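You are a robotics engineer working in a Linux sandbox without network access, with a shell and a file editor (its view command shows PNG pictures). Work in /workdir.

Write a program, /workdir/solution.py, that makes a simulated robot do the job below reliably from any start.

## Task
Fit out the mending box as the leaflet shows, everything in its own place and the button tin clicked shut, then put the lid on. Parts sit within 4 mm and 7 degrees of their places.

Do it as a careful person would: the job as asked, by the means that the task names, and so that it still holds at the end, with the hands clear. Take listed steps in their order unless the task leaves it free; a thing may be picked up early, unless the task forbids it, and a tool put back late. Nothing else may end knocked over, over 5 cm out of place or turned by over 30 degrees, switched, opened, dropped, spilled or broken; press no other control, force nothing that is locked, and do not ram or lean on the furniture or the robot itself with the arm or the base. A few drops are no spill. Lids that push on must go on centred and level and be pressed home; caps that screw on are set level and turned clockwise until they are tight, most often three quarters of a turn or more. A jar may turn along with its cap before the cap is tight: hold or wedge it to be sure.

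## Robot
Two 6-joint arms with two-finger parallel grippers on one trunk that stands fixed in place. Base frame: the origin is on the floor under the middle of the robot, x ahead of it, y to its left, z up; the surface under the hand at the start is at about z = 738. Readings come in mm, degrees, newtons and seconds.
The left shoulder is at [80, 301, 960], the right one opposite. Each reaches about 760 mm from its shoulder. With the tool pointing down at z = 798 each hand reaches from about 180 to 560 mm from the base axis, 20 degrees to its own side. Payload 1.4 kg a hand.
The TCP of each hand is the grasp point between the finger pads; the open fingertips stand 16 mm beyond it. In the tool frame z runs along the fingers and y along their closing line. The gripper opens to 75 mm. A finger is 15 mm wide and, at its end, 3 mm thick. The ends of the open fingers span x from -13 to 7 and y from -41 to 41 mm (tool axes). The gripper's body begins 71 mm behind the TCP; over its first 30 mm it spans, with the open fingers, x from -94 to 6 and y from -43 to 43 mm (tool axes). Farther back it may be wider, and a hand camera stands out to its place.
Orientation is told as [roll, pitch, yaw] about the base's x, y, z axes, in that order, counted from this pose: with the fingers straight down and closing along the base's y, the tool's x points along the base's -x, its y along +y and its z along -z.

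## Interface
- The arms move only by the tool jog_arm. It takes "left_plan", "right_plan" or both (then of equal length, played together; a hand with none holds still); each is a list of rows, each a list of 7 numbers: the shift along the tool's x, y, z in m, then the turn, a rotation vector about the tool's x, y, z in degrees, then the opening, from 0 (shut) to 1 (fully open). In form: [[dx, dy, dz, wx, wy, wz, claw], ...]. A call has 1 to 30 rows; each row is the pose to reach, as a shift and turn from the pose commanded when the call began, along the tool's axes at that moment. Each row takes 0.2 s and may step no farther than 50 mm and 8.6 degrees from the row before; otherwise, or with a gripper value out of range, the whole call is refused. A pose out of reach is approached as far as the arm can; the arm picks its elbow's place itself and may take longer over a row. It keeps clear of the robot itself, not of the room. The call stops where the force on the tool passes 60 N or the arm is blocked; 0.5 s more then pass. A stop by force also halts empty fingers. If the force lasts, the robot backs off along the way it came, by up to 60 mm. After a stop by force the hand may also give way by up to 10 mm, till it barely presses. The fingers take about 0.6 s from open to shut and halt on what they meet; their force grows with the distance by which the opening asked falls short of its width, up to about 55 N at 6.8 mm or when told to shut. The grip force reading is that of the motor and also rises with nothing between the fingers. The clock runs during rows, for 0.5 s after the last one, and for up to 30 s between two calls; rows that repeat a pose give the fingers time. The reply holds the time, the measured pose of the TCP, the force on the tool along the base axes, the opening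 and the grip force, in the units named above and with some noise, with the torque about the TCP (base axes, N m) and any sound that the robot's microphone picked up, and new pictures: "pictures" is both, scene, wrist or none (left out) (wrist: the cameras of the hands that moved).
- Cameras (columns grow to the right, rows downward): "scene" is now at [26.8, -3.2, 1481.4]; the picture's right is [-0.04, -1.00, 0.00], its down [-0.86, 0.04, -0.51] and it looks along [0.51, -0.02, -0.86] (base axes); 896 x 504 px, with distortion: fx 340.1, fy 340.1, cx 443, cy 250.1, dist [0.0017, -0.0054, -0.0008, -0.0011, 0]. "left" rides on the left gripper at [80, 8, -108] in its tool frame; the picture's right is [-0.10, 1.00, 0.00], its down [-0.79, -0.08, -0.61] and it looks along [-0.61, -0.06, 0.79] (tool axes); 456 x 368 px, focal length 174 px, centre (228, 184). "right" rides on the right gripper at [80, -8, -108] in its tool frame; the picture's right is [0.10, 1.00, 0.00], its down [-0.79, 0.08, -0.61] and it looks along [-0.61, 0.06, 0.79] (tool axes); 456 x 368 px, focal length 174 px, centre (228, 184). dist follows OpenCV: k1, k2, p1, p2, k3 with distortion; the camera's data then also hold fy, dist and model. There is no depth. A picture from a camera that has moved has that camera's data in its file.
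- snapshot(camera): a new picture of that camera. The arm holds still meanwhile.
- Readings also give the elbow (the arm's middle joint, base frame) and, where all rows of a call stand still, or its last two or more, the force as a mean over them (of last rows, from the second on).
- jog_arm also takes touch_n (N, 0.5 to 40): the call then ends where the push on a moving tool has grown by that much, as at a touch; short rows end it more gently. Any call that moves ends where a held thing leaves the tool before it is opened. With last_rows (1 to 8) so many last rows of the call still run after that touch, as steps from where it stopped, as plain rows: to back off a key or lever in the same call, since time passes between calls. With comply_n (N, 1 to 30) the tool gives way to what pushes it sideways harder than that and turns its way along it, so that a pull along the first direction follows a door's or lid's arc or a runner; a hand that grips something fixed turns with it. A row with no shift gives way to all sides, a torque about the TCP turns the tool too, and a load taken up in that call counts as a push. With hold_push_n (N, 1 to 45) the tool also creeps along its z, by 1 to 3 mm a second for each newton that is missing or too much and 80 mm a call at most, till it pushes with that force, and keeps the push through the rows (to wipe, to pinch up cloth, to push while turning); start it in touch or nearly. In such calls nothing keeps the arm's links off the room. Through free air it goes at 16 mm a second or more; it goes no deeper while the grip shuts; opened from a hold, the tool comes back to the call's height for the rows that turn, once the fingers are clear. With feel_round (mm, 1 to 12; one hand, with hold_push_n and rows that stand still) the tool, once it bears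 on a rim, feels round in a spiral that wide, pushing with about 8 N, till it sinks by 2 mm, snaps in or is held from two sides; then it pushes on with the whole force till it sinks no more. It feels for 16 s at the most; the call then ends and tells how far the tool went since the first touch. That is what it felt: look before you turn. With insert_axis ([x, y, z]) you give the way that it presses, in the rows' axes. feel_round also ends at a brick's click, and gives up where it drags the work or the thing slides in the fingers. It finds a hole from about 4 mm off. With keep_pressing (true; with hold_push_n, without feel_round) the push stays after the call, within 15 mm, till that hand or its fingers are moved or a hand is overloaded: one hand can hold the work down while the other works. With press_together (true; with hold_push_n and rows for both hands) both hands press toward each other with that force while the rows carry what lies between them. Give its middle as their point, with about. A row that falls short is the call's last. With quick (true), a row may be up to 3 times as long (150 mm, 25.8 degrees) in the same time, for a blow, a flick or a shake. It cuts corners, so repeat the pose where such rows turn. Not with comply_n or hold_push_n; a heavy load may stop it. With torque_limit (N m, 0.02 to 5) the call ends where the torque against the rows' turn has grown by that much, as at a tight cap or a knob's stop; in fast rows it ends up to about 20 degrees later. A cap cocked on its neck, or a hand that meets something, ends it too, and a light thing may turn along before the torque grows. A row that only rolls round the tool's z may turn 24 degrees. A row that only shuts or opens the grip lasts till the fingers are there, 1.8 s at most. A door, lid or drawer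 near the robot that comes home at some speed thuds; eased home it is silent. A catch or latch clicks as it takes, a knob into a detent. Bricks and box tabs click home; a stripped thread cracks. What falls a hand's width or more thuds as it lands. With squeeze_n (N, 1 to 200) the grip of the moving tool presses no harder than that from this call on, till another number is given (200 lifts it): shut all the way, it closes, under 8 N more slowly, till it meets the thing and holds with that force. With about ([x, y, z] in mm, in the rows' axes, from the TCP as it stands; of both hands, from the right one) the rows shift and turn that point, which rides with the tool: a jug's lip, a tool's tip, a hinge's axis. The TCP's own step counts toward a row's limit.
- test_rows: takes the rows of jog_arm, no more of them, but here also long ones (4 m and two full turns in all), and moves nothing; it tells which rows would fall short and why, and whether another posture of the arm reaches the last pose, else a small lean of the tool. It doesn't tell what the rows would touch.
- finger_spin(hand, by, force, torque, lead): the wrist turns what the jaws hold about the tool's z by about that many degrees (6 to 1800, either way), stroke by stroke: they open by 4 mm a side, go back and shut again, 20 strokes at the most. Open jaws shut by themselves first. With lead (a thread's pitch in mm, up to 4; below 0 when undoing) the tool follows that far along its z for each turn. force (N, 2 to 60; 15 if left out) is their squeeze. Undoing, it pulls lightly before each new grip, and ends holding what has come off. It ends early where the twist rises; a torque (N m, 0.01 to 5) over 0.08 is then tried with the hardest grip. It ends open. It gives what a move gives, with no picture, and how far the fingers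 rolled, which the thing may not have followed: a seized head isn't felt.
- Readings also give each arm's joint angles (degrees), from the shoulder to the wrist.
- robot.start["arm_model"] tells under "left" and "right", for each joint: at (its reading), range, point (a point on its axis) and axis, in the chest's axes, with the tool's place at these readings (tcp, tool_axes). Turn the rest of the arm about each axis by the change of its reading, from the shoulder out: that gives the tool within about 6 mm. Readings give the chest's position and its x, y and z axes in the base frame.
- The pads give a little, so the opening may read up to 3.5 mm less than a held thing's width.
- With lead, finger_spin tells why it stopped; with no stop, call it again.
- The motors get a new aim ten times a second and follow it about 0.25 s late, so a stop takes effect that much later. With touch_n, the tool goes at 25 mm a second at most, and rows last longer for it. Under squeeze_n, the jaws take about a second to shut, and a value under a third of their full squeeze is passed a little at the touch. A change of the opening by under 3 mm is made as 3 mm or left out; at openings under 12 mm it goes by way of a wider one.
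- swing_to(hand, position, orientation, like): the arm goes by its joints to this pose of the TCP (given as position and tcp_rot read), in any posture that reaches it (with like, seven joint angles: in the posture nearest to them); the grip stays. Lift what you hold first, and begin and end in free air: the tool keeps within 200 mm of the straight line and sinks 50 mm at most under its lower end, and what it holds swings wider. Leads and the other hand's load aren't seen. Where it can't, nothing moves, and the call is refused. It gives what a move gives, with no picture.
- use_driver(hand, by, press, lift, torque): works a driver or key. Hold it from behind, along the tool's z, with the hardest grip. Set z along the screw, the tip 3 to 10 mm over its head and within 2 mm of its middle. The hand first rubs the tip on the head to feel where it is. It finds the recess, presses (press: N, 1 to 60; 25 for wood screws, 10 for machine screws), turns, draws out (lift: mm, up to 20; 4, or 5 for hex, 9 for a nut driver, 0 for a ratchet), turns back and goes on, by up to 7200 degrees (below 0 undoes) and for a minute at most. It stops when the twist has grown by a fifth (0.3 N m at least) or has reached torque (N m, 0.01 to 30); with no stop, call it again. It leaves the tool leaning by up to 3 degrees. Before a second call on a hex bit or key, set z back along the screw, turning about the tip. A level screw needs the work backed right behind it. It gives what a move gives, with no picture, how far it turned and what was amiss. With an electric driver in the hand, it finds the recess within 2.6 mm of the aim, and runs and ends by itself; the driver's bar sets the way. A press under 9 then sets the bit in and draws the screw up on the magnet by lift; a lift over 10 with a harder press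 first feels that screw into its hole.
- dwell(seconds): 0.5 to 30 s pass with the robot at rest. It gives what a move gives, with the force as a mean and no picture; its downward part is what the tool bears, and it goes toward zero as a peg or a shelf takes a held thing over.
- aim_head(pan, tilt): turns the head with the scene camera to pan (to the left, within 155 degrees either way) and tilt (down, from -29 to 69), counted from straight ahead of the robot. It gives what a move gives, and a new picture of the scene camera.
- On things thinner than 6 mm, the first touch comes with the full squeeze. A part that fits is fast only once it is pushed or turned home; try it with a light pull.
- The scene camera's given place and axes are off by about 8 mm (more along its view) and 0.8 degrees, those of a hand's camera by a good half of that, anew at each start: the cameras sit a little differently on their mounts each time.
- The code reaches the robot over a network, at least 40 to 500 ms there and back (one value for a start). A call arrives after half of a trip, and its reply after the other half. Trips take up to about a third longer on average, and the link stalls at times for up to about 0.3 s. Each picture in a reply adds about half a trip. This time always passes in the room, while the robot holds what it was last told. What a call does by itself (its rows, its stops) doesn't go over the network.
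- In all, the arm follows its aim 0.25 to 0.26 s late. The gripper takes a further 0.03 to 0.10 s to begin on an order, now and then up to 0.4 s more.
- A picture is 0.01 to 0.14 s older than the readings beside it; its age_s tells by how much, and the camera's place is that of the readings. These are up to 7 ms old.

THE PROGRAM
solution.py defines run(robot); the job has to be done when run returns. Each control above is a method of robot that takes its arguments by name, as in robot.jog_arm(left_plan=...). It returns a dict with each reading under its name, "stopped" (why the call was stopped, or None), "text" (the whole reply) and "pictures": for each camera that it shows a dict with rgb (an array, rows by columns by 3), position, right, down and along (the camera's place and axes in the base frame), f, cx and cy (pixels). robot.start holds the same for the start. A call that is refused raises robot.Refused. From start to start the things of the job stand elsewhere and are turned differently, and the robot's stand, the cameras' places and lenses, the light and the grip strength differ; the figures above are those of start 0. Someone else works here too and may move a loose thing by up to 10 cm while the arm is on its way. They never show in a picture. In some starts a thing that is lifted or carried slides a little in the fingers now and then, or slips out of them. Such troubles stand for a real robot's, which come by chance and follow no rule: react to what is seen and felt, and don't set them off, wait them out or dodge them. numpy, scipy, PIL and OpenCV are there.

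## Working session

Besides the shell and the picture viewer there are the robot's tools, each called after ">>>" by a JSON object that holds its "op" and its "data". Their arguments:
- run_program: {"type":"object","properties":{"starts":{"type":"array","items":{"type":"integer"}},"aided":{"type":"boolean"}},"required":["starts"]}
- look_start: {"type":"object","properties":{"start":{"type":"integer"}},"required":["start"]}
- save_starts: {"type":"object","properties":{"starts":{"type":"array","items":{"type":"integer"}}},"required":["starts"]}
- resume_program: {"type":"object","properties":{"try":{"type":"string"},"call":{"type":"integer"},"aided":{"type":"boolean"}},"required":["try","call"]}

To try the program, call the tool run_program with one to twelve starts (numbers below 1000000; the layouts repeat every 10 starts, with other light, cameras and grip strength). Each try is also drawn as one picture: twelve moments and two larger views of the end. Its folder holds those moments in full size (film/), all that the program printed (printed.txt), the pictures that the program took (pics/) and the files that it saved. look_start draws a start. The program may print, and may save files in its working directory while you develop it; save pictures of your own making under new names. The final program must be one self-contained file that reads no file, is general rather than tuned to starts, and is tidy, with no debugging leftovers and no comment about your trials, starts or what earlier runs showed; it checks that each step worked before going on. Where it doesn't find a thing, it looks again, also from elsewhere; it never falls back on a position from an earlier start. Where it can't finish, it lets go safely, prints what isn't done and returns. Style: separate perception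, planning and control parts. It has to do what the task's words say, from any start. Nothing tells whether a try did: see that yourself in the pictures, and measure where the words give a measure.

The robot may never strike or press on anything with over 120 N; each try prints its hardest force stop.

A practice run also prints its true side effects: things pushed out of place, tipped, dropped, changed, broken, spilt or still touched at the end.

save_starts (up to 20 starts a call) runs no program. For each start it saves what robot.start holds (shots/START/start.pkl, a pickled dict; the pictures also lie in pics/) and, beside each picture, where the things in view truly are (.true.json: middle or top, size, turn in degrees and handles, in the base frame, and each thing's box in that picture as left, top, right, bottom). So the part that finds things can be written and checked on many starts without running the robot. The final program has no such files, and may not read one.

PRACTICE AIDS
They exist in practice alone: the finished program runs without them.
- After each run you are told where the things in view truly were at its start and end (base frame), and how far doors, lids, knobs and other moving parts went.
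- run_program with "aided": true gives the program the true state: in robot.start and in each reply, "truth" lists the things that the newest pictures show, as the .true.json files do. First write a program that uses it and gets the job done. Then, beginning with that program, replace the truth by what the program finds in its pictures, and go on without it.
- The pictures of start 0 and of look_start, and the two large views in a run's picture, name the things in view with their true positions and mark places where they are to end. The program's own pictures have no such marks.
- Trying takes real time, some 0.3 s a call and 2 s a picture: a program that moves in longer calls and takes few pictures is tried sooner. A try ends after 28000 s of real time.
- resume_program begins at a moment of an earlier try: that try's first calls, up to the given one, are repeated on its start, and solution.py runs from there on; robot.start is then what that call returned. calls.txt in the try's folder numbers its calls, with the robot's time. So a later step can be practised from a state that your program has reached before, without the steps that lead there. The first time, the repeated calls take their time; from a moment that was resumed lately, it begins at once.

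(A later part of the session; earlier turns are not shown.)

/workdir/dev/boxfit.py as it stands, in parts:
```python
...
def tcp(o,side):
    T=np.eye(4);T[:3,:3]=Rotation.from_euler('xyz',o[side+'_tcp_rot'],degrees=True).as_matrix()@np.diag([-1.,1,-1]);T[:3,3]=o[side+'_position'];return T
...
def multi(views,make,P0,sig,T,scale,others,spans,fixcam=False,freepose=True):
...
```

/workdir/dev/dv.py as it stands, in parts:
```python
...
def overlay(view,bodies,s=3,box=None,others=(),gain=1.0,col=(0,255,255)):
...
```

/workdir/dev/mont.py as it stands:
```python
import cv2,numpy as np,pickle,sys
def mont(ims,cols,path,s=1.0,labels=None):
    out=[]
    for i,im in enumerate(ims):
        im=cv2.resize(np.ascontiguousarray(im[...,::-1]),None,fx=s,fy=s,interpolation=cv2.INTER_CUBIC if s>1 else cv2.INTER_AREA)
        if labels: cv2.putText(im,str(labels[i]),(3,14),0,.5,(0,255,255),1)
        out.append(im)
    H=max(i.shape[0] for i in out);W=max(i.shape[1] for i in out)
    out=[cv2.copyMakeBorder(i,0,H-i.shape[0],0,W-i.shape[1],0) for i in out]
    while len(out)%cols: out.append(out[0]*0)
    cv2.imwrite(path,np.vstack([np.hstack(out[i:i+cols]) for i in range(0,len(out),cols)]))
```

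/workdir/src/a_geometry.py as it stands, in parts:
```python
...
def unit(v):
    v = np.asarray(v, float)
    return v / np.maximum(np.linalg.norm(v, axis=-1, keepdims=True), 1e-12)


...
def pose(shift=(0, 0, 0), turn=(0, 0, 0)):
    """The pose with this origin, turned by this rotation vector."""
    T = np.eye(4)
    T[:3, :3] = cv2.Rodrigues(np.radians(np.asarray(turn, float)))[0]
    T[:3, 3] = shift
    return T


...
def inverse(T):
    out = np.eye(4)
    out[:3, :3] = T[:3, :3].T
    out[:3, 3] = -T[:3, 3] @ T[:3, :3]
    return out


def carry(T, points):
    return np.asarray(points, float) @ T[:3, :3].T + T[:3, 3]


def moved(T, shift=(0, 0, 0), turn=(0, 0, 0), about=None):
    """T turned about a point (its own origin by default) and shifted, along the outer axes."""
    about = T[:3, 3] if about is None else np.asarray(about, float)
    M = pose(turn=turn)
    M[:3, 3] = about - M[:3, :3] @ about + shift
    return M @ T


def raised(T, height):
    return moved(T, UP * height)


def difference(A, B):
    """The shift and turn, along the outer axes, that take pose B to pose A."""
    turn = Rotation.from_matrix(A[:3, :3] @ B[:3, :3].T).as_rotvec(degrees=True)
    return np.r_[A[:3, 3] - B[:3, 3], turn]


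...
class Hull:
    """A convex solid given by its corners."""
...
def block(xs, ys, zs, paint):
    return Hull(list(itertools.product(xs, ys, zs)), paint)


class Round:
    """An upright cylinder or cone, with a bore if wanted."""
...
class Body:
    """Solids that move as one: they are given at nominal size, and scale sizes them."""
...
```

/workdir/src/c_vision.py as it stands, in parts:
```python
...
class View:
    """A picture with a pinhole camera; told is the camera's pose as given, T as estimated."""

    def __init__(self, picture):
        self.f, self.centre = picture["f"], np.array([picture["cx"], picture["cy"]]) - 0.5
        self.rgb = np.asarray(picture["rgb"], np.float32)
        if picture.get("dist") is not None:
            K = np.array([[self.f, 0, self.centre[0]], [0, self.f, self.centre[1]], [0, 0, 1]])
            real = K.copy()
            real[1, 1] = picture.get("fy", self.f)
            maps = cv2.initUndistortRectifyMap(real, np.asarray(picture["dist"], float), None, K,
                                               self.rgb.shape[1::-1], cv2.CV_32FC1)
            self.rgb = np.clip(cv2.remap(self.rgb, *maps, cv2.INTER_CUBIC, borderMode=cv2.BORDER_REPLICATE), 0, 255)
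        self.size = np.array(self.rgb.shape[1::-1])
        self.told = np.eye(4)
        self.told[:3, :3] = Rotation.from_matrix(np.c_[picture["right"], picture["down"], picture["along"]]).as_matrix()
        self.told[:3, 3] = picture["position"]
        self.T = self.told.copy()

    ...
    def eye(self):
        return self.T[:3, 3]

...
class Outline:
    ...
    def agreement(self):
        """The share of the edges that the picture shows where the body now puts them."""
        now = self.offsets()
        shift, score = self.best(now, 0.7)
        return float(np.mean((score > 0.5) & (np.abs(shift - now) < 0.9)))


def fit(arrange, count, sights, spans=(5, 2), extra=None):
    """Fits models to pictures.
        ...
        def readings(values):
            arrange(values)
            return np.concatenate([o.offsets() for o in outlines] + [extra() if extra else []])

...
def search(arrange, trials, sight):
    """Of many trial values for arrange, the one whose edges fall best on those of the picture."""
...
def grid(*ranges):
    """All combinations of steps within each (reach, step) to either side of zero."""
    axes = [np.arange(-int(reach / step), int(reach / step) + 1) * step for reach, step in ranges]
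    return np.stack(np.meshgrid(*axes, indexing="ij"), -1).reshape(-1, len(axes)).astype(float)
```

View /workdir/v/a.png

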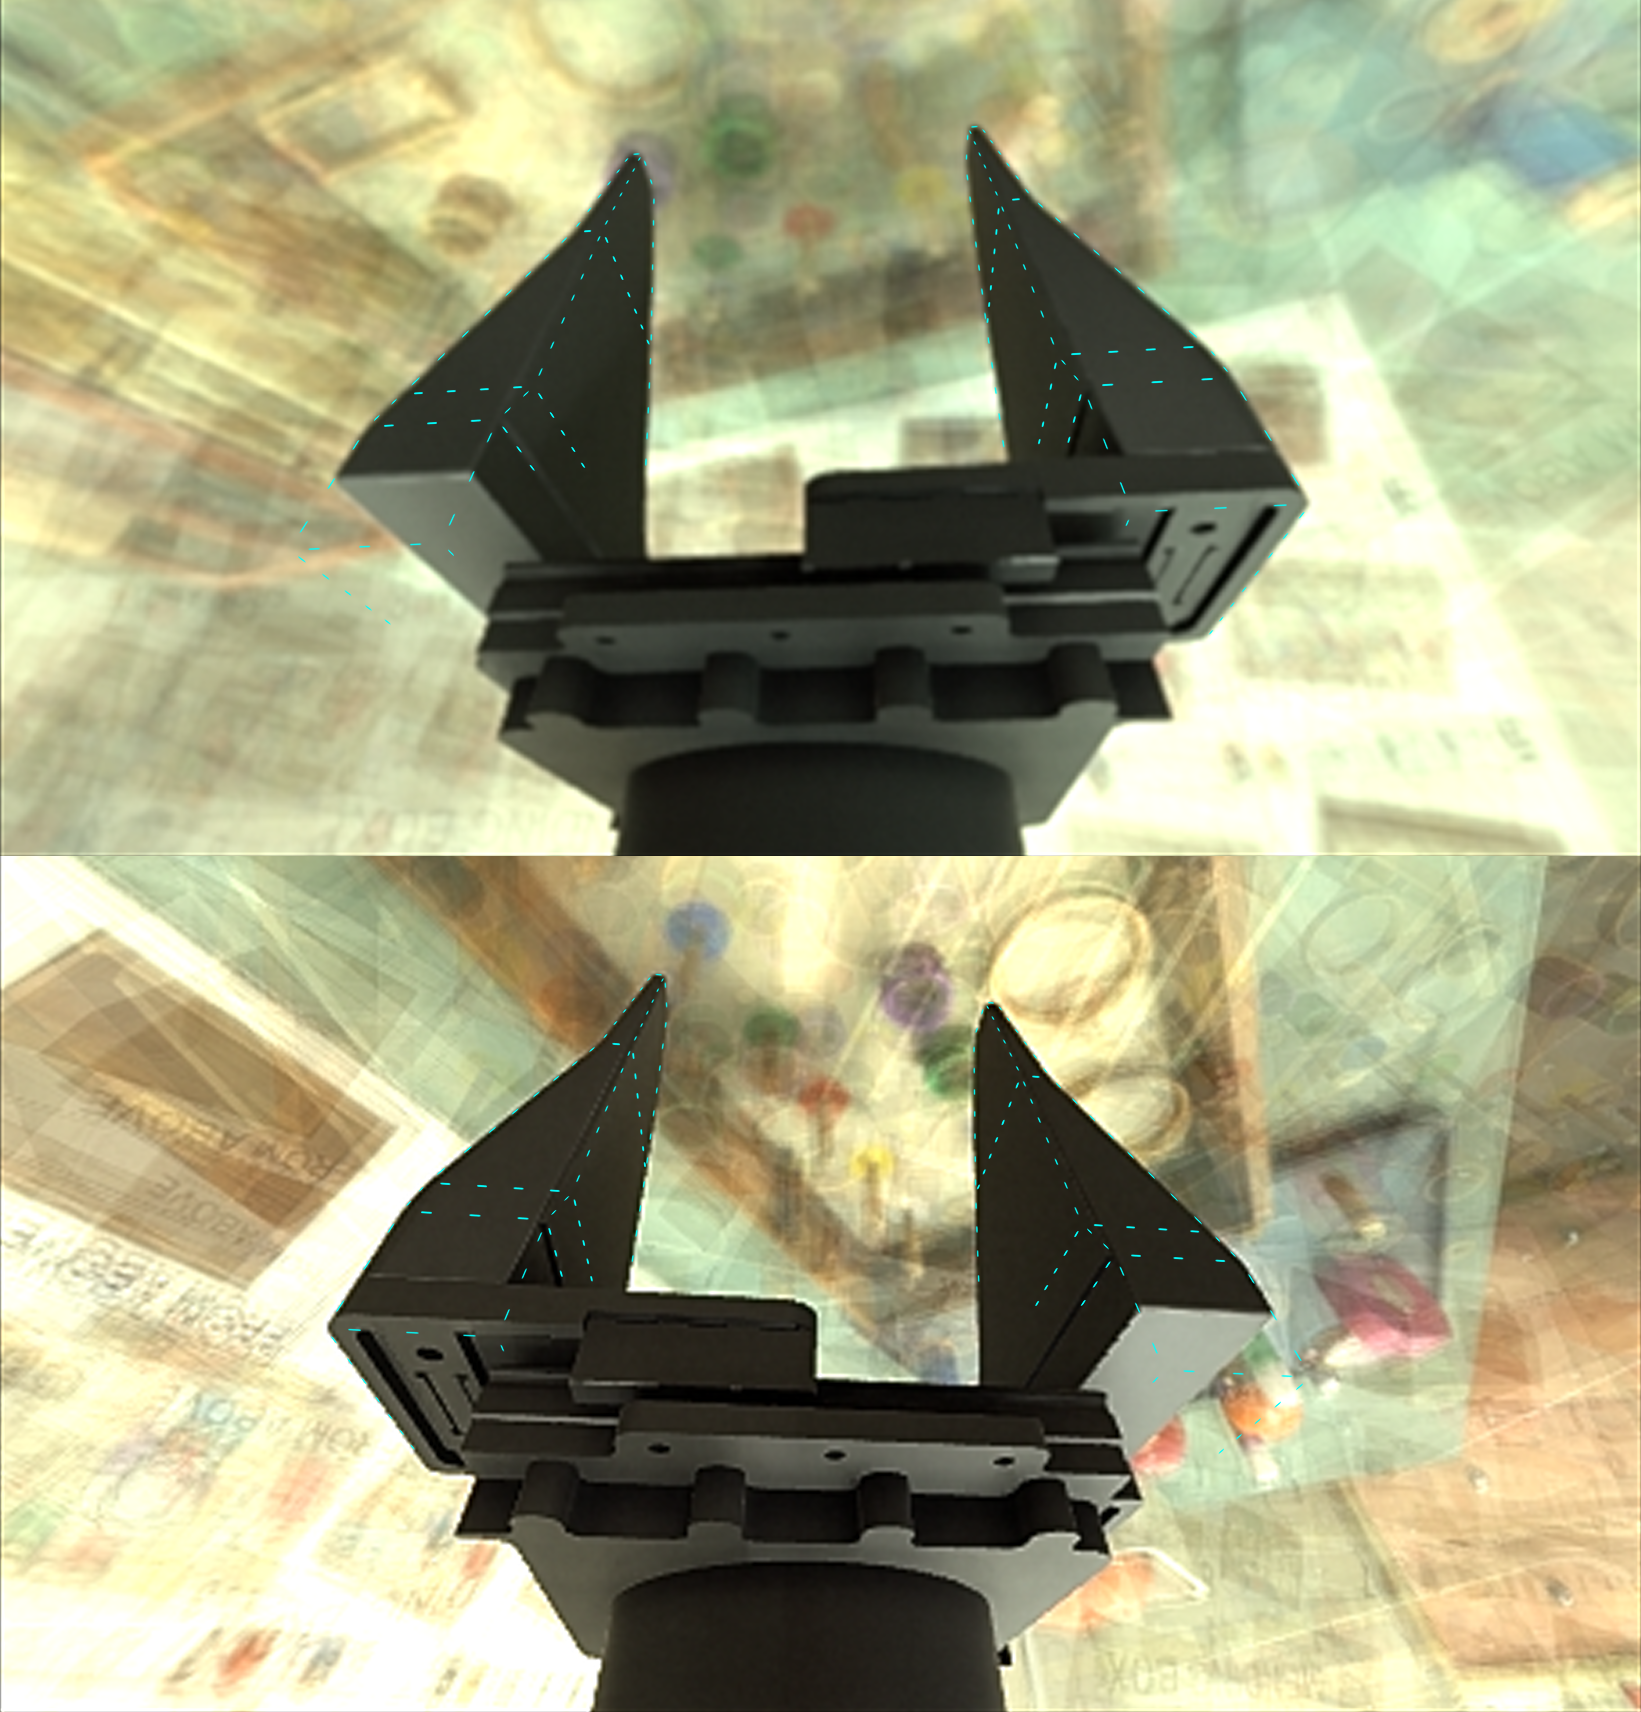

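```bash
cd /workdir; cat > dev/hand5.py <<'E'
exec(open('/workdir/dev/hand4.py').read().split("H0=")[0])
H0=dict(b0=-5.3,t0=2.5,b1=-14,t1=3.7,b2=-28.6,t2=7.2,b3=-58.7,t3=19,t4=24.5,t5=25,f=5.5,f0=5.3)
def hs(p,w=75):
    S=[];f=p['f']
    sec=[(16,p['b0'],p['f0'],p['t0']),(4,p['b1'],f,p['t1']),(-13,p['b2'],f,p['t2']),(-41,p['b3'],f,p['t3']),(-53,-93,f,p['t4']),(-64,-93,f,p['t5'])]
    for s in(-1,1):
        for a,b in zip(sec,sec[1:]): S.append(Hull([(x,s*(w/2+y),z) for z,xb,xf,t in(a,b) for x in(xb,xf) for y in(0,t)],'hand'))
    return S
views=[]
body=Body('x',[block((-94,6),(-64,64),(-100,-62),'hand')],np.eye(4))
h=Body('b',hs(H0),np.eye(4))
for s in range(10):
    log=pickle.load(open(f'runs/004_start{s}/log.pkl','rb'))
    for c in SIDES:
        L=[o for o in log[:45] if c in o.get('pictures',{}) and o[c+'_grip_width']>74]
        v=View(L[0]['pictures'][c]);v.rgb=np.mean([o['pictures'][c]['rgb'] for o in L],0).astype(np.float32);v.T=inverse(tcp(L[0],c))@v.T;v.told=v.T.copy();views.append(v)
        def arr(x): v.T=moved(v.told,x)
        b=search(arr,grid(*[(9,1)]*3),(v,h,[body]))
        def arr(x): v.T=moved(v.told,b+x[:3]*3,x[3:]*.3)
        x,C,O=fit(arr,6,lambda:[(v,h,[body])],(6,4,2))
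P,h=multi(views,hs,H0,{'*':1,'f':.01,'f0':.05},np.eye(4),1,lambda v:[body],(4,3,3,2,2,2),freepose=False)
print(P);D=np.array([difference(v.T,v.told) for v in views]);print(D[:20].mean(0),D[:20].std(0))
for v in views:
    b=v.T[:3,3]-v.told[:3,3]
    def arr(x): v.T=moved(v.told,b+x[:3]*3,x[3:]*.3)
    x,C,O=fit(arr,6,lambda:[(v,h,[body])],(4,2));print(round(O[0].agreement(),2),end=' ')
D=np.array([difference(v.T,v.told) for v in views]);print(D[:20].mean(0),D[:20].std(0),np.sqrt(np.diag(C))*[3,3,3,.3,.3,.3])
log=pickle.load(open(f'runs/004_start3/log.pkl','rb'))
print([o['left_grip_width'] for o in log[:12]],log[12]['text'],{k:v for k,v in log[12]['pictures']['right'].items() if k!='rgb'})
ims=[]
for i,T,w in pickle.load(open('dev/hand1.pkl','rb'))[:12:2]:
    v=View(log[i]['pictures']['right']);v.T=raised(T,5.3);v.told=v.T.copy();hh=Body('b',hs(P,w),np.eye(4))
    def arr(x): v.T=moved(v.told,x[:3]*3,x[3:]*.5)
    x,C,O=fit(arr,6,lambda:[(v,hh,[body])],(4,2));ims.append(overlay(v,[hh],2.6,(110,0,350,230),[],1.8))
mont(ims,3,'v/a.png')
E
python dev/hand5.py
```

```text
4 1196 inl 0.836 | 3 1210 inl 0.86 | 3 1196 inl 0.865 | 2 1196 inl 0.876 | 2 1196 inl 0.876 | 2 1196 inl 0.876 | 
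{'b0': -5.26, 't0': 2.31, 'b1': -16.48, 't1': 4.14, 'b2': -26.83, 't2': 7.45, 'b3': -50.69, 't3': 19.4, 't4': 24.26, 't5': 25.21, 'f': 5.5, 'f0': 5.24}
[-0.2   0.62  1.33 -0.    0.03 -0.01] [2.9  2.38 1.53 0.06 0.06 0.08]
0.9 0.88 0.9 0.88 0.92 0.92 0.9 0.95 0.92 0.93 0.92 0.91 0.9 0.95 0.93 0.9 0.88 0.87 0.92 0.93 [-0.41  0.66  1.58  0.    0.1  -0.  ] [3.05 2.57 1.9  0.19 0.12 0.1 ] [0.32 0.68 0.47 0.17 0.2  0.24]
[75.0, 75.0, 75.0, 75.0, 75.0, 75.0, 75.0, 75.0, 75.0, 75.0, 75.0, 75.0] t: 25.6
left_position: [99.5, 600.8, 1000.0]
left_tcp_rot: [0.2, -0.1, 81.9]
left_contact_force: [0.0, -0.2, 0.0]
left_torque: [-0.01, 0.0, -0.02]
left_grip_width: 75.0
left_grasp_force: 0.0
left_joint angles: [-82.3, 16.7, 0.0, 80.8, 82.4, 90.2, -0.4]
left_elbow: [72.9, 395.0, 1213.1]
right_position: [436.4, 62.8, 844.6]
right_tcp_rot: [-0.4, -15.0, 43.9]
right_contact_force: [1.6, 0.3, 0.5]
right_torque: [-0.04, 0.03, -0.03]
right_grip_width: 74.9
right_grasp_force: 0.1
right_joint angles: [44.1, 61.0, 0.0, 42.7, 61.3, 90.4, 0.1]
right_elbow: [240.1, -124.9, 1088.1]
right joints allow a turn about the tool's z of: [120.0, -120.0]
chest position: [0.1, -0.1, 959.9]
chest axes: [[1.0, 0.0, 0.0], [0.0, 1.0, 0.0], [0.0, 0.0, 1.0]]
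head pan, tilt: [5.0, 56.1] {'position': array([366.5, -16.3, 928.5]), 'right': array([-0.76,  0.65, -0.03]), 'down': array([0.38, 0.48, 0.79]), 'along': array([ 0.53,  0.59, -0.61]), 'f': 174.2, 'cx': 228.0, 'cy': 184.0, 'age_s': 0.092}
```

View /workdir/v/a.png

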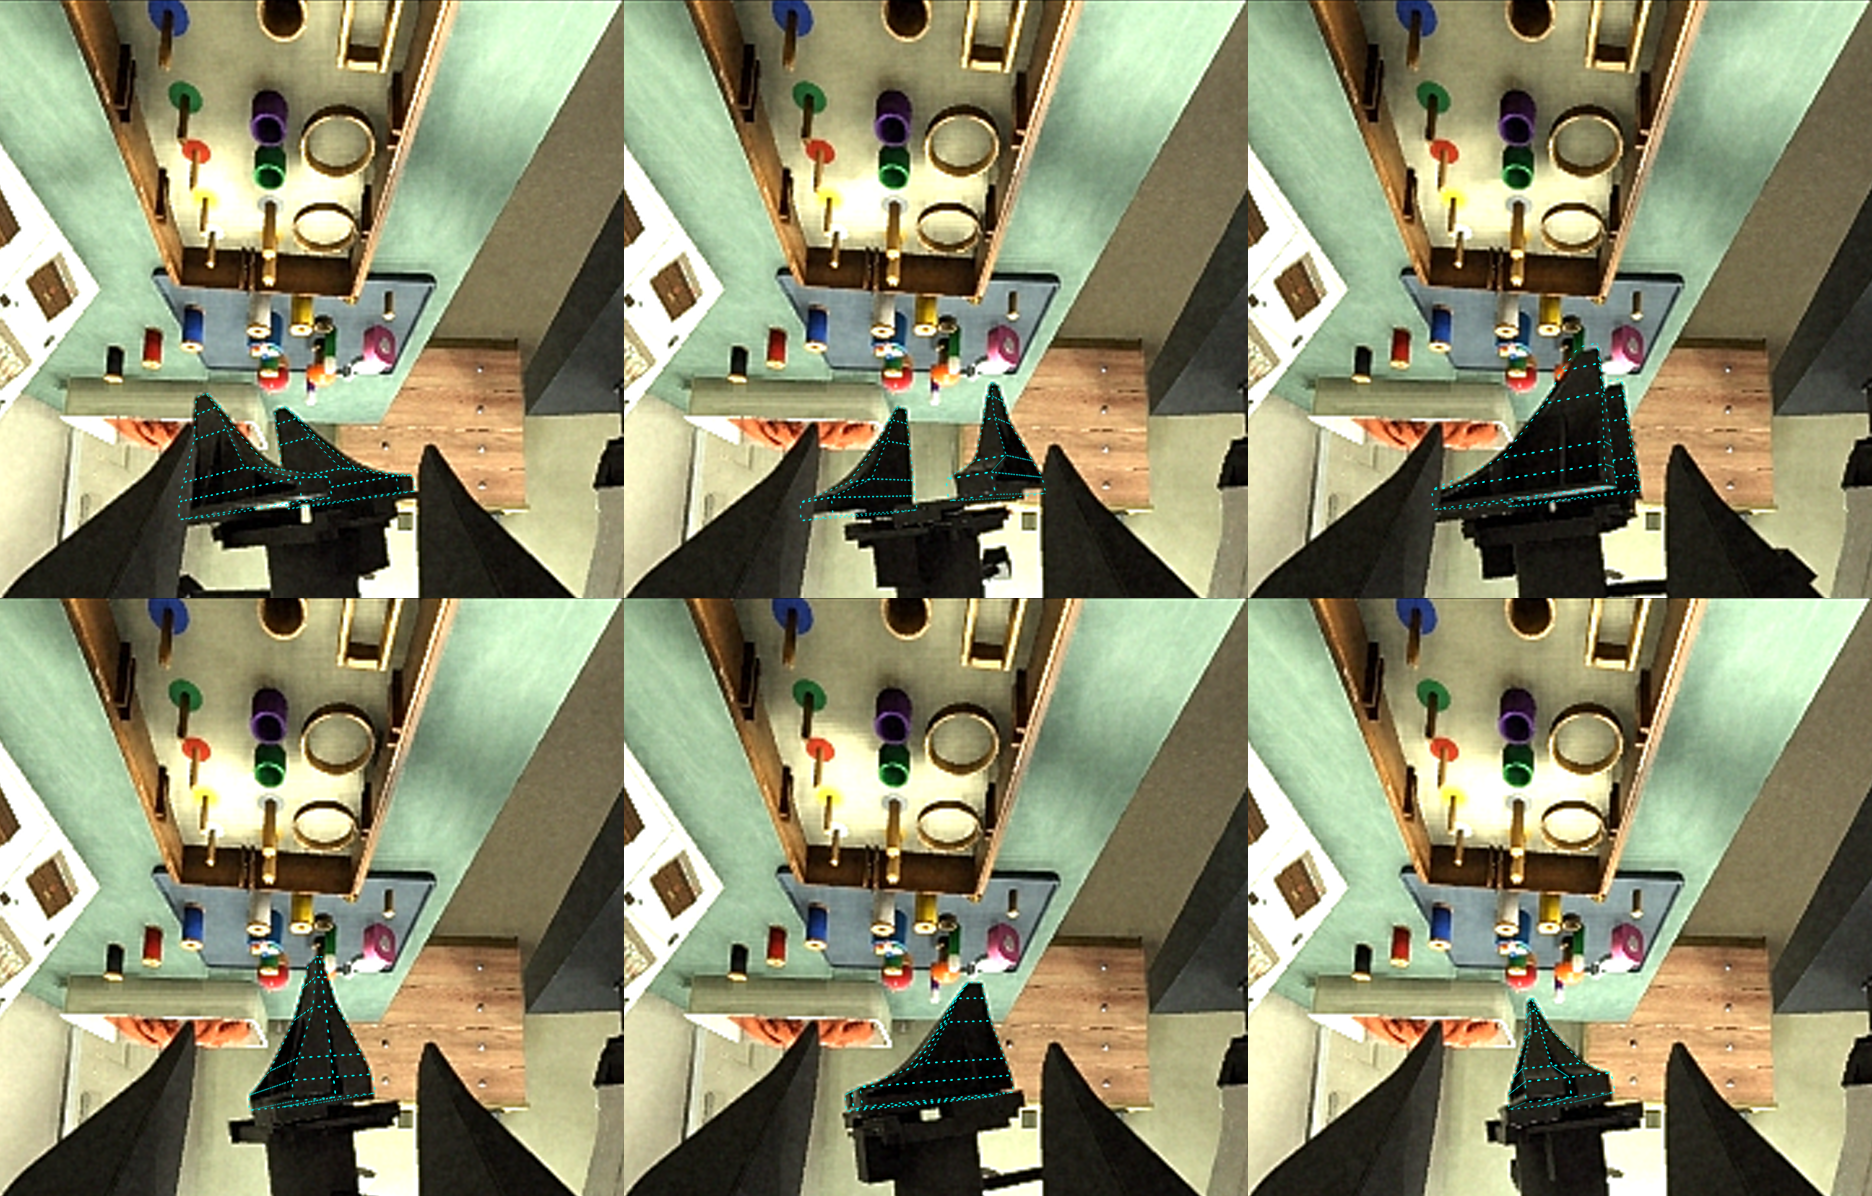

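```bash
cd /workdir; git init -q 2>/dev/null; printf 'runs\nshots\nv\npics\nstart0\n*.pkl\n' > .gitignore
cat > src/b_models.py <<'E'


# ======================================================================================
# Models of the robot and of the things, the things at nominal size
# ======================================================================================

PAINT = {
    "table": (106, 126, 112), "tray": (80, 90, 100), "lining": (176, 170, 145), "walnut": (132, 86, 52),
    "beech": (205, 168, 118), "ply": (205, 190, 125), "hand": (40, 41, 40), "white": (195, 195, 190),
    "yellow": (205, 175, 35), "red": (165, 32, 28), "green": (28, 92, 42), "blue": (30, 58, 150),
    "black": (32, 33, 33), "purple": (105, 55, 150), "gold": (200, 155, 50), "silver": (200, 205, 205),
    "grey": (140, 145, 145), "crimson": (175, 40, 52), "orange": (225, 100, 45), "pink": (205, 115, 165),
    "tin": (35, 100, 165), "oak": (140, 98, 62),
}

# The six joints that move, each counted about its own axis.
SHOULDERS = {"left": np.array([60.0, 300.0, 960.0]), "right": np.array([60.0, -300.0, 960.0])}
JOINT_OFFSETS = ((0, 0, 0), (20, 0, 0), (0, 0, 264), (-60, 0, 245), (0, 0, 73.9), (0, 0, 0))
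JOINT_AXES = np.eye(3)[[2, 1, 1, 1, 0, 2]]
JOINT_LIMITS = np.array([[-120, -80, 19, -86, -84, -116], [120, 116, 168, 86, 84, 116]])
WRIST_TO_TCP = np.array([44.0, 0.0, 166.4])
FULL_OPENING = 75.0


def joint_frames(side, joints):
    """The frame of each joint and, last, that of the tool."""
    frames = [pose(SHOULDERS[side])]
    for offset, axis, angle in zip(JOINT_OFFSETS, JOINT_AXES, joints):
        frames.append(frames[-1] @ pose(offset, axis * angle))
    return frames[1:] + [frames[-1] @ pose(WRIST_TO_TCP)]


def joints_for(side, tools):
    """Joint angles for a tool pose or an array of them; out of reach the elbow comes out straight."""
    x, z = tools[..., :3, 0], tools[..., :3, 2]
    wrist = tools[..., :3, 3] - tools[..., :3, :3] @ WRIST_TO_TCP - SHOULDERS[side]
    out = unit(wrist * [1, 1, 0])
    pitch = np.arctan2((z * out).sum(-1), z[..., 2]) % (2 * np.pi)
    far, high = (wrist * out).sum(-1) - 20 - 73.9 * np.sin(pitch), wrist[..., 2] - 73.9 * np.cos(pitch)
    upper, fore = 264.0, np.hypot(60, 245)
    bend = np.arccos(np.clip((far ** 2 + high ** 2 - upper ** 2 - fore ** 2) / (2 * upper * fore), -1, 1))
    shoulder = np.arctan2(far, high) - np.arctan2(fore * np.sin(bend), upper + fore * np.cos(bend))
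    elbow = bend + np.arctan2(60, 245)
    level = out * np.cos(pitch)[..., None] - UP * np.sin(pitch)[..., None]
    return np.degrees(np.stack([np.arctan2(out[..., 1], out[..., 0]), shoulder, elbow, pitch - shoulder - elbow,
                                np.arcsin(np.clip((z * np.cross(out, UP)).sum(-1), -1, 1)),
                                np.arctan2((np.cross(level, x) * z).sum(-1), (level * x).sum(-1))], -1))


def joint_room(side, tools):
    """By how many degrees the joint nearest to a limit stays within it."""
    joints = joints_for(side, tools)
    return np.minimum(joints - JOINT_LIMITS[0], JOINT_LIMITS[1] - joints).min(-1)


# Sections through a finger, from its tip: z, the x of its back and its thickness. Its front is straight.
FINGER = ((16, -5.3, 2.3), (4, -16.5, 4.1), (-13, -26.8, 7.5), (-41, -50.7, 19.4), (-53, -93, 24.3), (-64, -93, 25.2))
FINGER_FRONT = 5.5


def finger_solids(opening):
    return [Hull([(x, sign * (opening / 2 + y), z) for z, back, thick in pair for x in (back, FINGER_FRONT)
                  for y in (0, thick)], "hand") for sign in (-1, 1) for pair in zip(FINGER, FINGER[1:])]


def palm_solids(opening):
    half = max(opening / 2 + 26, 44)
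    return [block((-94, 6), (-half, half), (-74, -62), "hand"), block((-94, 0), (-44, 44), (-100, -74), "hand"),
            Round((-170, -100), 30, "hand", at=(-44, 0))]


# The box's frame: x to the right as the leaflet draws it, y to the back, z up from the table.
FLOOR, SHOULDER, LIP = 12.0, 47.7, 54.4
SPINDLES = dict(zip(("white", "yellow", "red", "green", "blue", "black"), ((x, 53) for x in (-111, -69, -21, 21, 69, 111))))
SOCKETS = {"green": (-20, -3), "purple": (20, -3)}
PEGS = {"gold": (-110, -3), "silver": (-70, -3)}
TIN_RING, CUSHION_RING, MUSHROOM_SOCKET, TAPE_FRAME = (0, -52), (-90, -52), (90, -11), (90, -58)
LONG_SLOT, SHORT_SLOTS = 20, (-45, 45)


def frame_solids(inner, outer, zs, paint, at=(0, 0)):
    """Four walls round a rectangle, given by its inner and outer half sizes."""
    x, y = at
    return [wall for s in (-1, 1) for wall in (
        block((x + s * inner[0], x + s * outer[0]), (y - outer[1], y + outer[1]), zs, paint),
        block((x - outer[0], x + outer[0]), (y + s * inner[1], y + s * outer[1]), zs, paint))]


def box_solids():
    solids = [block((-135, 135), (-85, 85), (0, FLOOR), "lining")]
    solids += frame_solids((135, 85), (145, 95), (0, SHOULDER), "walnut")
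    solids += frame_solids((135, 85), (137.8, 87.6), (SHOULDER, LIP), "walnut")
    solids += frame_solids((26.3, 10.6), (30.3, 14.6), (FLOOR, 23.5), "beech", TAPE_FRAME)
    for end, rib in itertools.product((-1, 1), (np.array([3.9, 6.2]), np.array([-3.9, -6.2]))):
        solids.append(block((end * 135, end * 129.3), LONG_SLOT + rib, (FLOOR, 53.6), "walnut"))
        solids += [block(x + rib, (end * 85, end * 79.3), (FLOOR, 53.6), "walnut") for x in SHORT_SLOTS]
    for colour, at in SPINDLES.items():
        solids += [Round((FLOOR, FLOOR + 0.3), 10.6, colour, at=at), Round((FLOOR, 44.8), 3, "beech", at=at)]
    for colour, at in zip(("gold", "grey"), PEGS.values()):
        solids += [Round((FLOOR, FLOOR + 0.3), 11.8, colour, at=at), Round((FLOOR, 58), 5.4, "beech", at=at)]
    solids += [Round((FLOOR, 29), 11.8, colour, 8.9, at) for colour, at in SOCKETS.items()]
    return solids + [Round((FLOOR, 31.5), 12.9, "beech", 10.7, MUSHROOM_SOCKET),
                     Round((FLOOR, 20), 26.9, "beech", 23.4, TIN_RING), Round((FLOOR, 20), 29.2, "beech", 25.8, CUSHION_RING)]
E
cat > src/d_calibration.py <<'E'


def tool_read(reply, side):
    T = pose(reply[side + "_position"])
    T[:3, :3] = Rotation.from_euler("xyz", reply[side + "_tcp_rot"], degrees=True).as_matrix() * [-1, 1, -1]
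    return T


class Calibration:
    """A Kalman filter for the errors of arms and cameras, with the box as its measuring mark."""

    SPREADS = {
        "joints": (0.8, 2.0, 2.0, 2.2, 1.6, 2.0),
        "sag": (0.4, 0.4, 0.3),
        "play": (0.12, 0.10, 0.10, 0.12, 0.10, 0.12),
        "tool": (1.0, 1.0, 1.5, 0.35, 0.35, 0.35),
    }

    def __init__(self, start):
        spreads = {"box": (200, 200, 15, 30), "scale": (0.05,), "scene": (5, 5, 9, 0.55, 0.55, 0.55)}
        spreads.update({(side, key): spread for side in SIDES for key, spread in self.SPREADS.items()})
        ends = np.cumsum([len(spread) for spread in spreads.values()])
        self.slots = {key: np.arange(end - len(spreads[key]), end) for key, end in zip(spreads, ends)}
        self.state, self.covariance = np.zeros(ends[-1]), np.diag(np.concatenate(list(spreads.values())) ** 2)
        self.state[self.slots["scale"]] = 1.0
        self.mounts = {side: inverse(tool_read(start, side)) @ View(start["pictures"][side]).told for side in SIDES}

    def __getitem__(self, key):
        return self.state[self.slots[key]]

    @property
    def box_pose(self):
        return pose(self["box"][:3], UP * self["box"][3])

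    @property
    def scale(self):
        return self["scale"][0]

    def joint_errors(self, side, joints):
        """By how much the joints truly stand beyond their readings."""
        levers = np.sin(np.radians(np.cumsum(joints[1:4])))
        loads = np.cumsum((levers * [0.55, 0.35, 0.1])[::-1])[::-1] / [1.0, 0.45, 0.1]
        return self[side, "joints"] + self[side, "play"] + np.r_[0, self[side, "sag"] * loads, 0, 0]

    def true_tool(self, side, read):
        joints = joints_for(side, read)
        bent = joint_frames(side, joints + self.joint_errors(side, joints))[-1] @ inverse(joint_frames(side, joints)[-1])
        return bent @ read @ pose(*self[side, "tool"].reshape(2, 3))

    def reading_for(self, side, tool):
        """The reading at which the tool truly has this pose."""
        joints = joints_for(side, tool @ inverse(pose(*self[side, "tool"].reshape(2, 3))))
        return joint_frames(side, joints - self.joint_errors(side, joints - self[side, "joints"]))[-1]

    def camera_pose(self, view):
        if view.camera == "scene":
            return view.told @ pose(*self["scene"].reshape(2, 3))
        return self.true_tool(view.camera, view.tool_read) @ self.mounts[view.camera]

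    def travelled(self, side, turns):
        """The play in a joint is forgotten as the joint turns."""
        slots = self.slots[side, "play"]
        kept = np.exp(-np.abs(turns).max() / 25) * (0.6 + 0.4 * np.exp(-np.abs(turns) / 0.4))
        self.state[slots] *= kept
        self.covariance[slots] *= kept[:, None]
        self.covariance[:, slots] *= kept
        self.covariance[slots, slots] += (1 - kept ** 2) * np.square(self.SPREADS["play"])

    def box_may_have_moved(self, distance):
        slots = self.slots["box"]
        self.covariance[slots, slots] += np.square([distance, distance, 0, distance / 2.5])

    def learn(self, view, box, noise):
        """Takes in a view that was fitted to the box; noise is the covariance of the camera's fitted pose."""
        seen = inverse(box.T) @ view.T

        def misfit(state):
            self.state = state
            scaled = seen.copy()
            scaled[:3, 3] *= self.scale / box.scale
            return difference(self.box_pose @ scaled, self.camera_pose(view))

        before = state = self.state.copy()
        for _ in range(3):
            base = misfit(state)
            J = np.array([misfit(state + 1e-4 * e) - base for e in np.eye(len(state))]).T / 1e-4
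            news = J @ (state - before) - base
            weight = np.linalg.inv(J @ self.covariance @ J.T + noise)
            gain = self.covariance @ J.T @ weight
            state = before + gain @ news
        self.state, self.covariance = state, self.covariance - gain @ J @ self.covariance
        return news @ weight @ news
E
python - <<'E'
import re
p='/workdir/src/c_vision.py';s=open(p).read()
s=s.replace('''    def __init__(self, picture):
        self.f,''','''    def __init__(self, picture, camera=None, tool_read=None):
        self.camera, self.tool_read = camera, tool_read
        self.f,''')
open(p,'w').write(s)
E
cat > dev/cal1.py <<'E'
exec(open('/workdir/dev/dv.py').read())
OUT={}
BS=box_solids()
for s in list(range(10))+[33]:
    log=pickle.load(open(f'runs/004_start{s}/log.pkl' if s<10 else 'runs/003_start3/log.pkl','rb'))
    tr={t['name']:t for t in pickle.load(open(f'runs/004_start{s%10}/log.pkl','rb'))[5]['truth']};b=tr['mending box']
    cal=Calibration(log[0]);cal.state[:4]=[b['centre'][0],b['centre'][1],740,b['yaw']];cal.state[4]=b['size'][0]/290+.005
    fing=Body('f',finger_solids(75),np.eye(4));palm=Body('p',palm_solids(75),np.eye(4))
    for c in SIDES:
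        L=[o for o in log[:45] if c in o.get('pictures',{}) and o[c+'_grip_width']>74][:5]
        v=View(L[0]['pictures'][c]);v.rgb=np.mean([o['pictures'][c]['rgb'] for o in L],0).astype(np.float32);M=cal.mounts[c]
        def arr(x): v.T=moved(M,x)
        b0=search(arr,grid(*[(9,1)]*3),(v,fing,[palm]))
        def arr(x): v.T=moved(M,b0+x[:3]*3,x[3:]*.3)
        fit(arr,6,lambda:[(v,fing,[palm])],(6,4,2));cal.mounts[c]=v.T
    last={c:joints_for(c,tool_read(log[0],c)) for c in SIDES};chi=[];err=[]
    V={}
    for i,o in enumerate(log[:46]):
        for c in SIDES:
            q=joints_for(c,tool_read(o,c));cal.travelled(c,q-last[c]);last[c]=q
        for c,p in o.get('pictures',{}).items() if i else ():
            v=View(p,c,tool_read(o,c) if c!='scene' else None);V[i]=v;v.T=T0=cal.camera_pose(v);box=Body('box',BS,cal.box_pose,cal.scale)
            if s<10 and c!='scene' and o.get('tag')!='box' or s>10 and i not in(3,5,6,12,13,14,15,16,17,18,26,27,28,29,36): continue
            hand=Body('hand',finger_solids(o[c+'_grip_width'])+palm_solids(75)) if c!='scene' else None
            oth=lambda:[hand.at(v.T@inverse(cal.mounts[c]))] if hand else []
            W=carry(v.tool_read,(-44,0,-100)) if hand else v.eye.copy()
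            def arr(x): v.T=moved(T0,(0,0,0),x,W)
            search(arr,grid(*[(7,.7) if hand else (2,.25)]*3),(v,box,oth()));T1=v.T
            def arr(x): v.T=moved(T1,x[:3]*10,x[3:]*3)
            x,C,O=fit(arr,6,lambda:[(v,box,oth())],(8,6,4,2))
            S=np.array([10]*3+[3]*3);N=C*S*S[:,None]*2+np.diag([.1]*3+[.02]*3)**2
            if hand: err.append(difference(v.T@inverse(cal.mounts[c]),T0@inverse(cal.mounts[c])))
            chi.append(cal.learn(v,box,N))
    print(s,'box err',cal['box']-[*b['centre'][:2],b['foot_top_z'][0],b['yaw']],'size',round(cal.scale*290,1),b['size'][0],'scene',cal['scene'],'tool',cal['left','tool'],cal['right','tool'],cal['left','sag'])
    print('   chi',np.round(chi).astype(int),'\n   err',np.linalg.norm(np.array(err)[:,:3],axis=1).round(1))
    for c in SIDES: cal.travelled(c,np.full(6,90.))
    OUT[s]=dict(box=cal.box_pose,scale=cal.scale,T={i:cal.camera_pose(v) for i,v in V.items()},mounts=cal.mounts)
pickle.dump(OUT,open('dev/cal1.pkl','wb'))
E
time python dev/cal1.py
```

```text
0 box err [-3.81  2.01 -1.59  0.37] size 276.2 278.0 scene [ 0.77  1.35  7.26 -1.29 -0.76 -0.15] tool [ 0.67  0.49 -2.66  0.02 -0.47 -0.08] [ 0.4  -0.44 -1.62 -0.1  -0.15  0.04] [-0.01  0.09  0.44]
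   chi [ 6  2  1  2  3  7  7  1  3  4  2  5  9  6  9  4  0  3  6 10  7  7  1 14  2  4 10  2 11  2  1] 
   err [6.7 2.6 3.5 3.5 1.1 1.9 1.8 1.3 2.  2.7 2.3 3.  1.6 0.3 5.3 3.  4.  1.9 2.7 0.8 2.8 0.8 1.3 2.6 0.8 2.8 0.6 0.8]
1 box err [ 5.48 -3.25 -7.1  -0.63] size 291.4 289.0 scene [ 0.23 -6.75 -6.8   0.24  0.01  1.12] tool [ 1.79  0.44 -0.82  0.08 -0.22  0.04] [ 1.75 -0.36 -0.64  0.15 -0.21  0.04] [0.06 0.12 0.16]
   chi [ 1  1  0  7  2 10  6  3  2  2  1  6  8  4  4  2  5  6  3  7  4  1  3  4  1  7  8  1  4  1  1] 
   err [14.3  2.1  3.6  3.4  1.6  1.4  1.4  0.7  2.   2.6  1.9  1.9  0.5  1.4  3.2  2.5  3.4  3.   1.1  1.4  1.3  0.7  2.2  2.5  0.9  1.8  0.7  0.4]
2 box err [ 2.41  7.03 -9.6   0.2 ] size 271.9 270.0 scene [ 1.13 -1.66 -1.47 -0.75  0.3  -1.11] tool [ 1.33  0.77 -0.55 -0.15  0.09  0.01] [ 1.74  0.1  -0.91 -0.04 -0.24  0.03] [-0.05  0.01  0.21]
   chi [ 4  2  0  8  3  4 50 37  4 27 11  4 16 40  4  3  1  4  8  7  6  5  9 10  2  9  7  1  7  1  1] 
   err [16.9  1.7  1.9 10.2  8.9  1.6  7.   3.   1.7  3.7  5.8  1.5  1.1  0.6  7.7  2.1  3.3  2.9  2.3  1.8  3.   0.7  1.9  2.2  0.9  2.3  0.6  0.5]
3 box err [-1.86  0.23 -3.98 -0.54] size 291.2 293.0 scene [-2.99 -1.18 14.55 -0.09 -0.33  0.11] tool [ 0.51  0.42 -1.62  0.11 -0.24  0.  ] [ 0.83 -0.26 -1.44 -0.1   0.08 -0.  ] [0.06 0.03 0.23]
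   chi [ 1  3  1  4  5  3  8  3  4 10  3  4 10  6  5  2  6  2  4  4  9  2  3 13  1  1  8  3  6  3  6] 
   err [6.  3.3 1.9 3.7 2.  1.  2.3 1.  1.5 2.4 1.8 1.7 0.9 1.5 2.9 2.5 1.9 3.2 1.2 1.5 3.2 0.7 1.  1.9 1.3 1.8 1.2 1.5]
4 box err [-13.01  11.53  -3.2    2.2 ] size 300.4 304.0 scene [ 0.31  1.39  9.03 -0.1  -0.39 -0.81] tool [ 0.7   0.31 -0.02  0.08  0.36 -0.01] [-0.35 -0.05 -1.44  0.15  0.14 -0.03] [-0.22  0.15  0.25]
   chi [ 0  1  0  3  1  8  8  2  2  4  5  6  6  5  7  2  1  5  6 15 19  9  8  8  1  3  6  2  4  0  2] 
   err [11.5  1.4  4.2  3.4  1.4  2.   2.2  2.2  2.2  2.4  2.1  2.6  1.   0.5  9.   4.6  3.8  4.1  3.   2.6  2.5  1.1  0.8  1.2  0.8  1.1  0.2  0.5]
5 box err [ 5.67  8.93 -4.95  1.12] size 299.7 298.0 scene [-5.   -4.65 -7.09  0.07 -0.31 -0.91] tool [ 1.86  0.38 -1.99 -0.02 -0.18 -0.07] [ 1.41 -0.17 -1.81 -0.   -0.4   0.13] [0.12 0.1  0.27]
   chi [ 0  1  0  6  6 10  2  3  5  7  3  3  6  2  3  1  3  3  7  6  6  2 12  5  4  7  8  2  4  1  0] 
   err [ 6.6  3.4  2.6  2.   1.1  1.9  3.2  0.6  1.4  1.6  1.1  1.2  0.5  1.1 16.2  3.4  3.8  4.3  1.4  2.2  1.4  2.   2.4  2.6  0.7  1.9  0.4  0.3]
6 box err [ 0.72  4.71 -3.52  0.81] size 276.4 277.0 scene [-0.74 -3.94  3.47  0.37 -1.02 -0.69] tool [ 1.19  0.03 -1.41  0.01 -0.17  0.03] [ 1.25 -0.07 -1.25  0.12 -0.06  0.05] [0.05 0.13 0.24]
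   chi [ 2  1  1  2  1  4  4  6  2  5  1  7  5  4  3  3  3  3  1  2 10  1  3  8  2  2  5  1  6  1  2] 
   err [5.9 1.6 2.4 3.  2.2 1.1 2.4 0.8 2.  1.8 1.5 1.5 0.9 1.2 6.1 1.2 1.7 4.9 1.  1.1 2.1 0.9 1.  1.6 0.5 2.  0.7 0.7]
7 box err [ 8.12 -9.99 -8.06 -0.96] size 277.5 275.0 scene [ 4.19 -4.51 -6.77  0.1   1.07  0.76] tool [ 2.36  0.33 -0.12 -0.19 -0.32 -0.08] [ 1.92 -0.1  -1.    0.   -0.18  0.05] [0.06 0.12 0.16]
   chi [ 0  2  0  2  2  5  4  1  3  1  1  4  4  5  4  1  2 14  6 11  8  3  3  2 12 10  4  2 10  3  1] 
   err [4.1 2.6 2.8 3.2 0.4 1.7 1.1 1.2 1.9 2.  2.1 2.  0.6 1.  8.  4.2 3.1 2.1 0.9 1.6 1.  3.7 3.  1.5 1.1 2.6 1.2 0.7]
8 box err [-0.08 -2.95 -4.72 -0.15] size 275.5 276.0 scene [ -7.23   1.77 -11.25  -0.51  -0.87   0.42] tool [ 0.77  0.14 -1.03  0.34 -0.12 -0.03] [ 0.94  0.07 -2.95 -0.19 -0.02  0.01] [0.15 0.12 0.31]
   chi [ 4  4  0  1  9  9  5  3  5  9  2  7  8  5  5  3  4  0  4  6  3  4  4 21  7  9 11  2  9  0  4] 
   err [10.6  1.1  3.4  2.1  1.6  1.   4.1  1.   1.9  2.4  1.8  1.8  0.7  1.2  2.1  1.3  2.   1.5  1.8  0.8  2.6  1.1  2.2  2.2  0.7  2.2  0.4  1.1]
9 box err [ 1.29 -3.74 -3.71 -0.29] size 309.0 308.0 scene [-1.45 -4.57 -1.9   0.06  0.19 -0.11] tool [ 1.43  0.19 -0.53 -0.11  0.18 -0.08] [ 1.1  -0.27 -0.56 -0.01 -0.4  -0.06] [0.09 0.09 0.26]
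   chi [0 1 1 4 1 9 3 2 2 2 0 6 8 6 6 3 1 2 4 2 5 1 2 4 2 7 3 2 8 0 1] 
   err [6.2 1.3 4.7 2.5 1.8 0.9 1.9 0.3 2.7 3.  2.7 2.6 1.4 0.5 2.1 3.  1.7 2.8 0.9 0.5 1.7 1.2 2.1 1.5 1.  2.4 0.3 0.6]
33 box err [-1.58  2.23 -3.02 -0.25] size 292.1 293.0 scene [-3.79 -1.02 12.06 -0.01 -0.44 -0.12] tool [ 1.09 -0.31  0.1   0.09 -0.25  0.07] [ 1.03  1.07 -0.6   0.    0.21 -0.13] [0.2  0.1  0.11]
   chi [ 1  3  0  5  5  1  5  6 23  2  2  3  2  3 16] 
   err [4.3 4.9 1.4 1.1 3.2 5.7 1.7 0.9 2.5 1.1 2.4 3.9]
real	2m9.531s
user	3m43.788s
sys	0m0.434s
```

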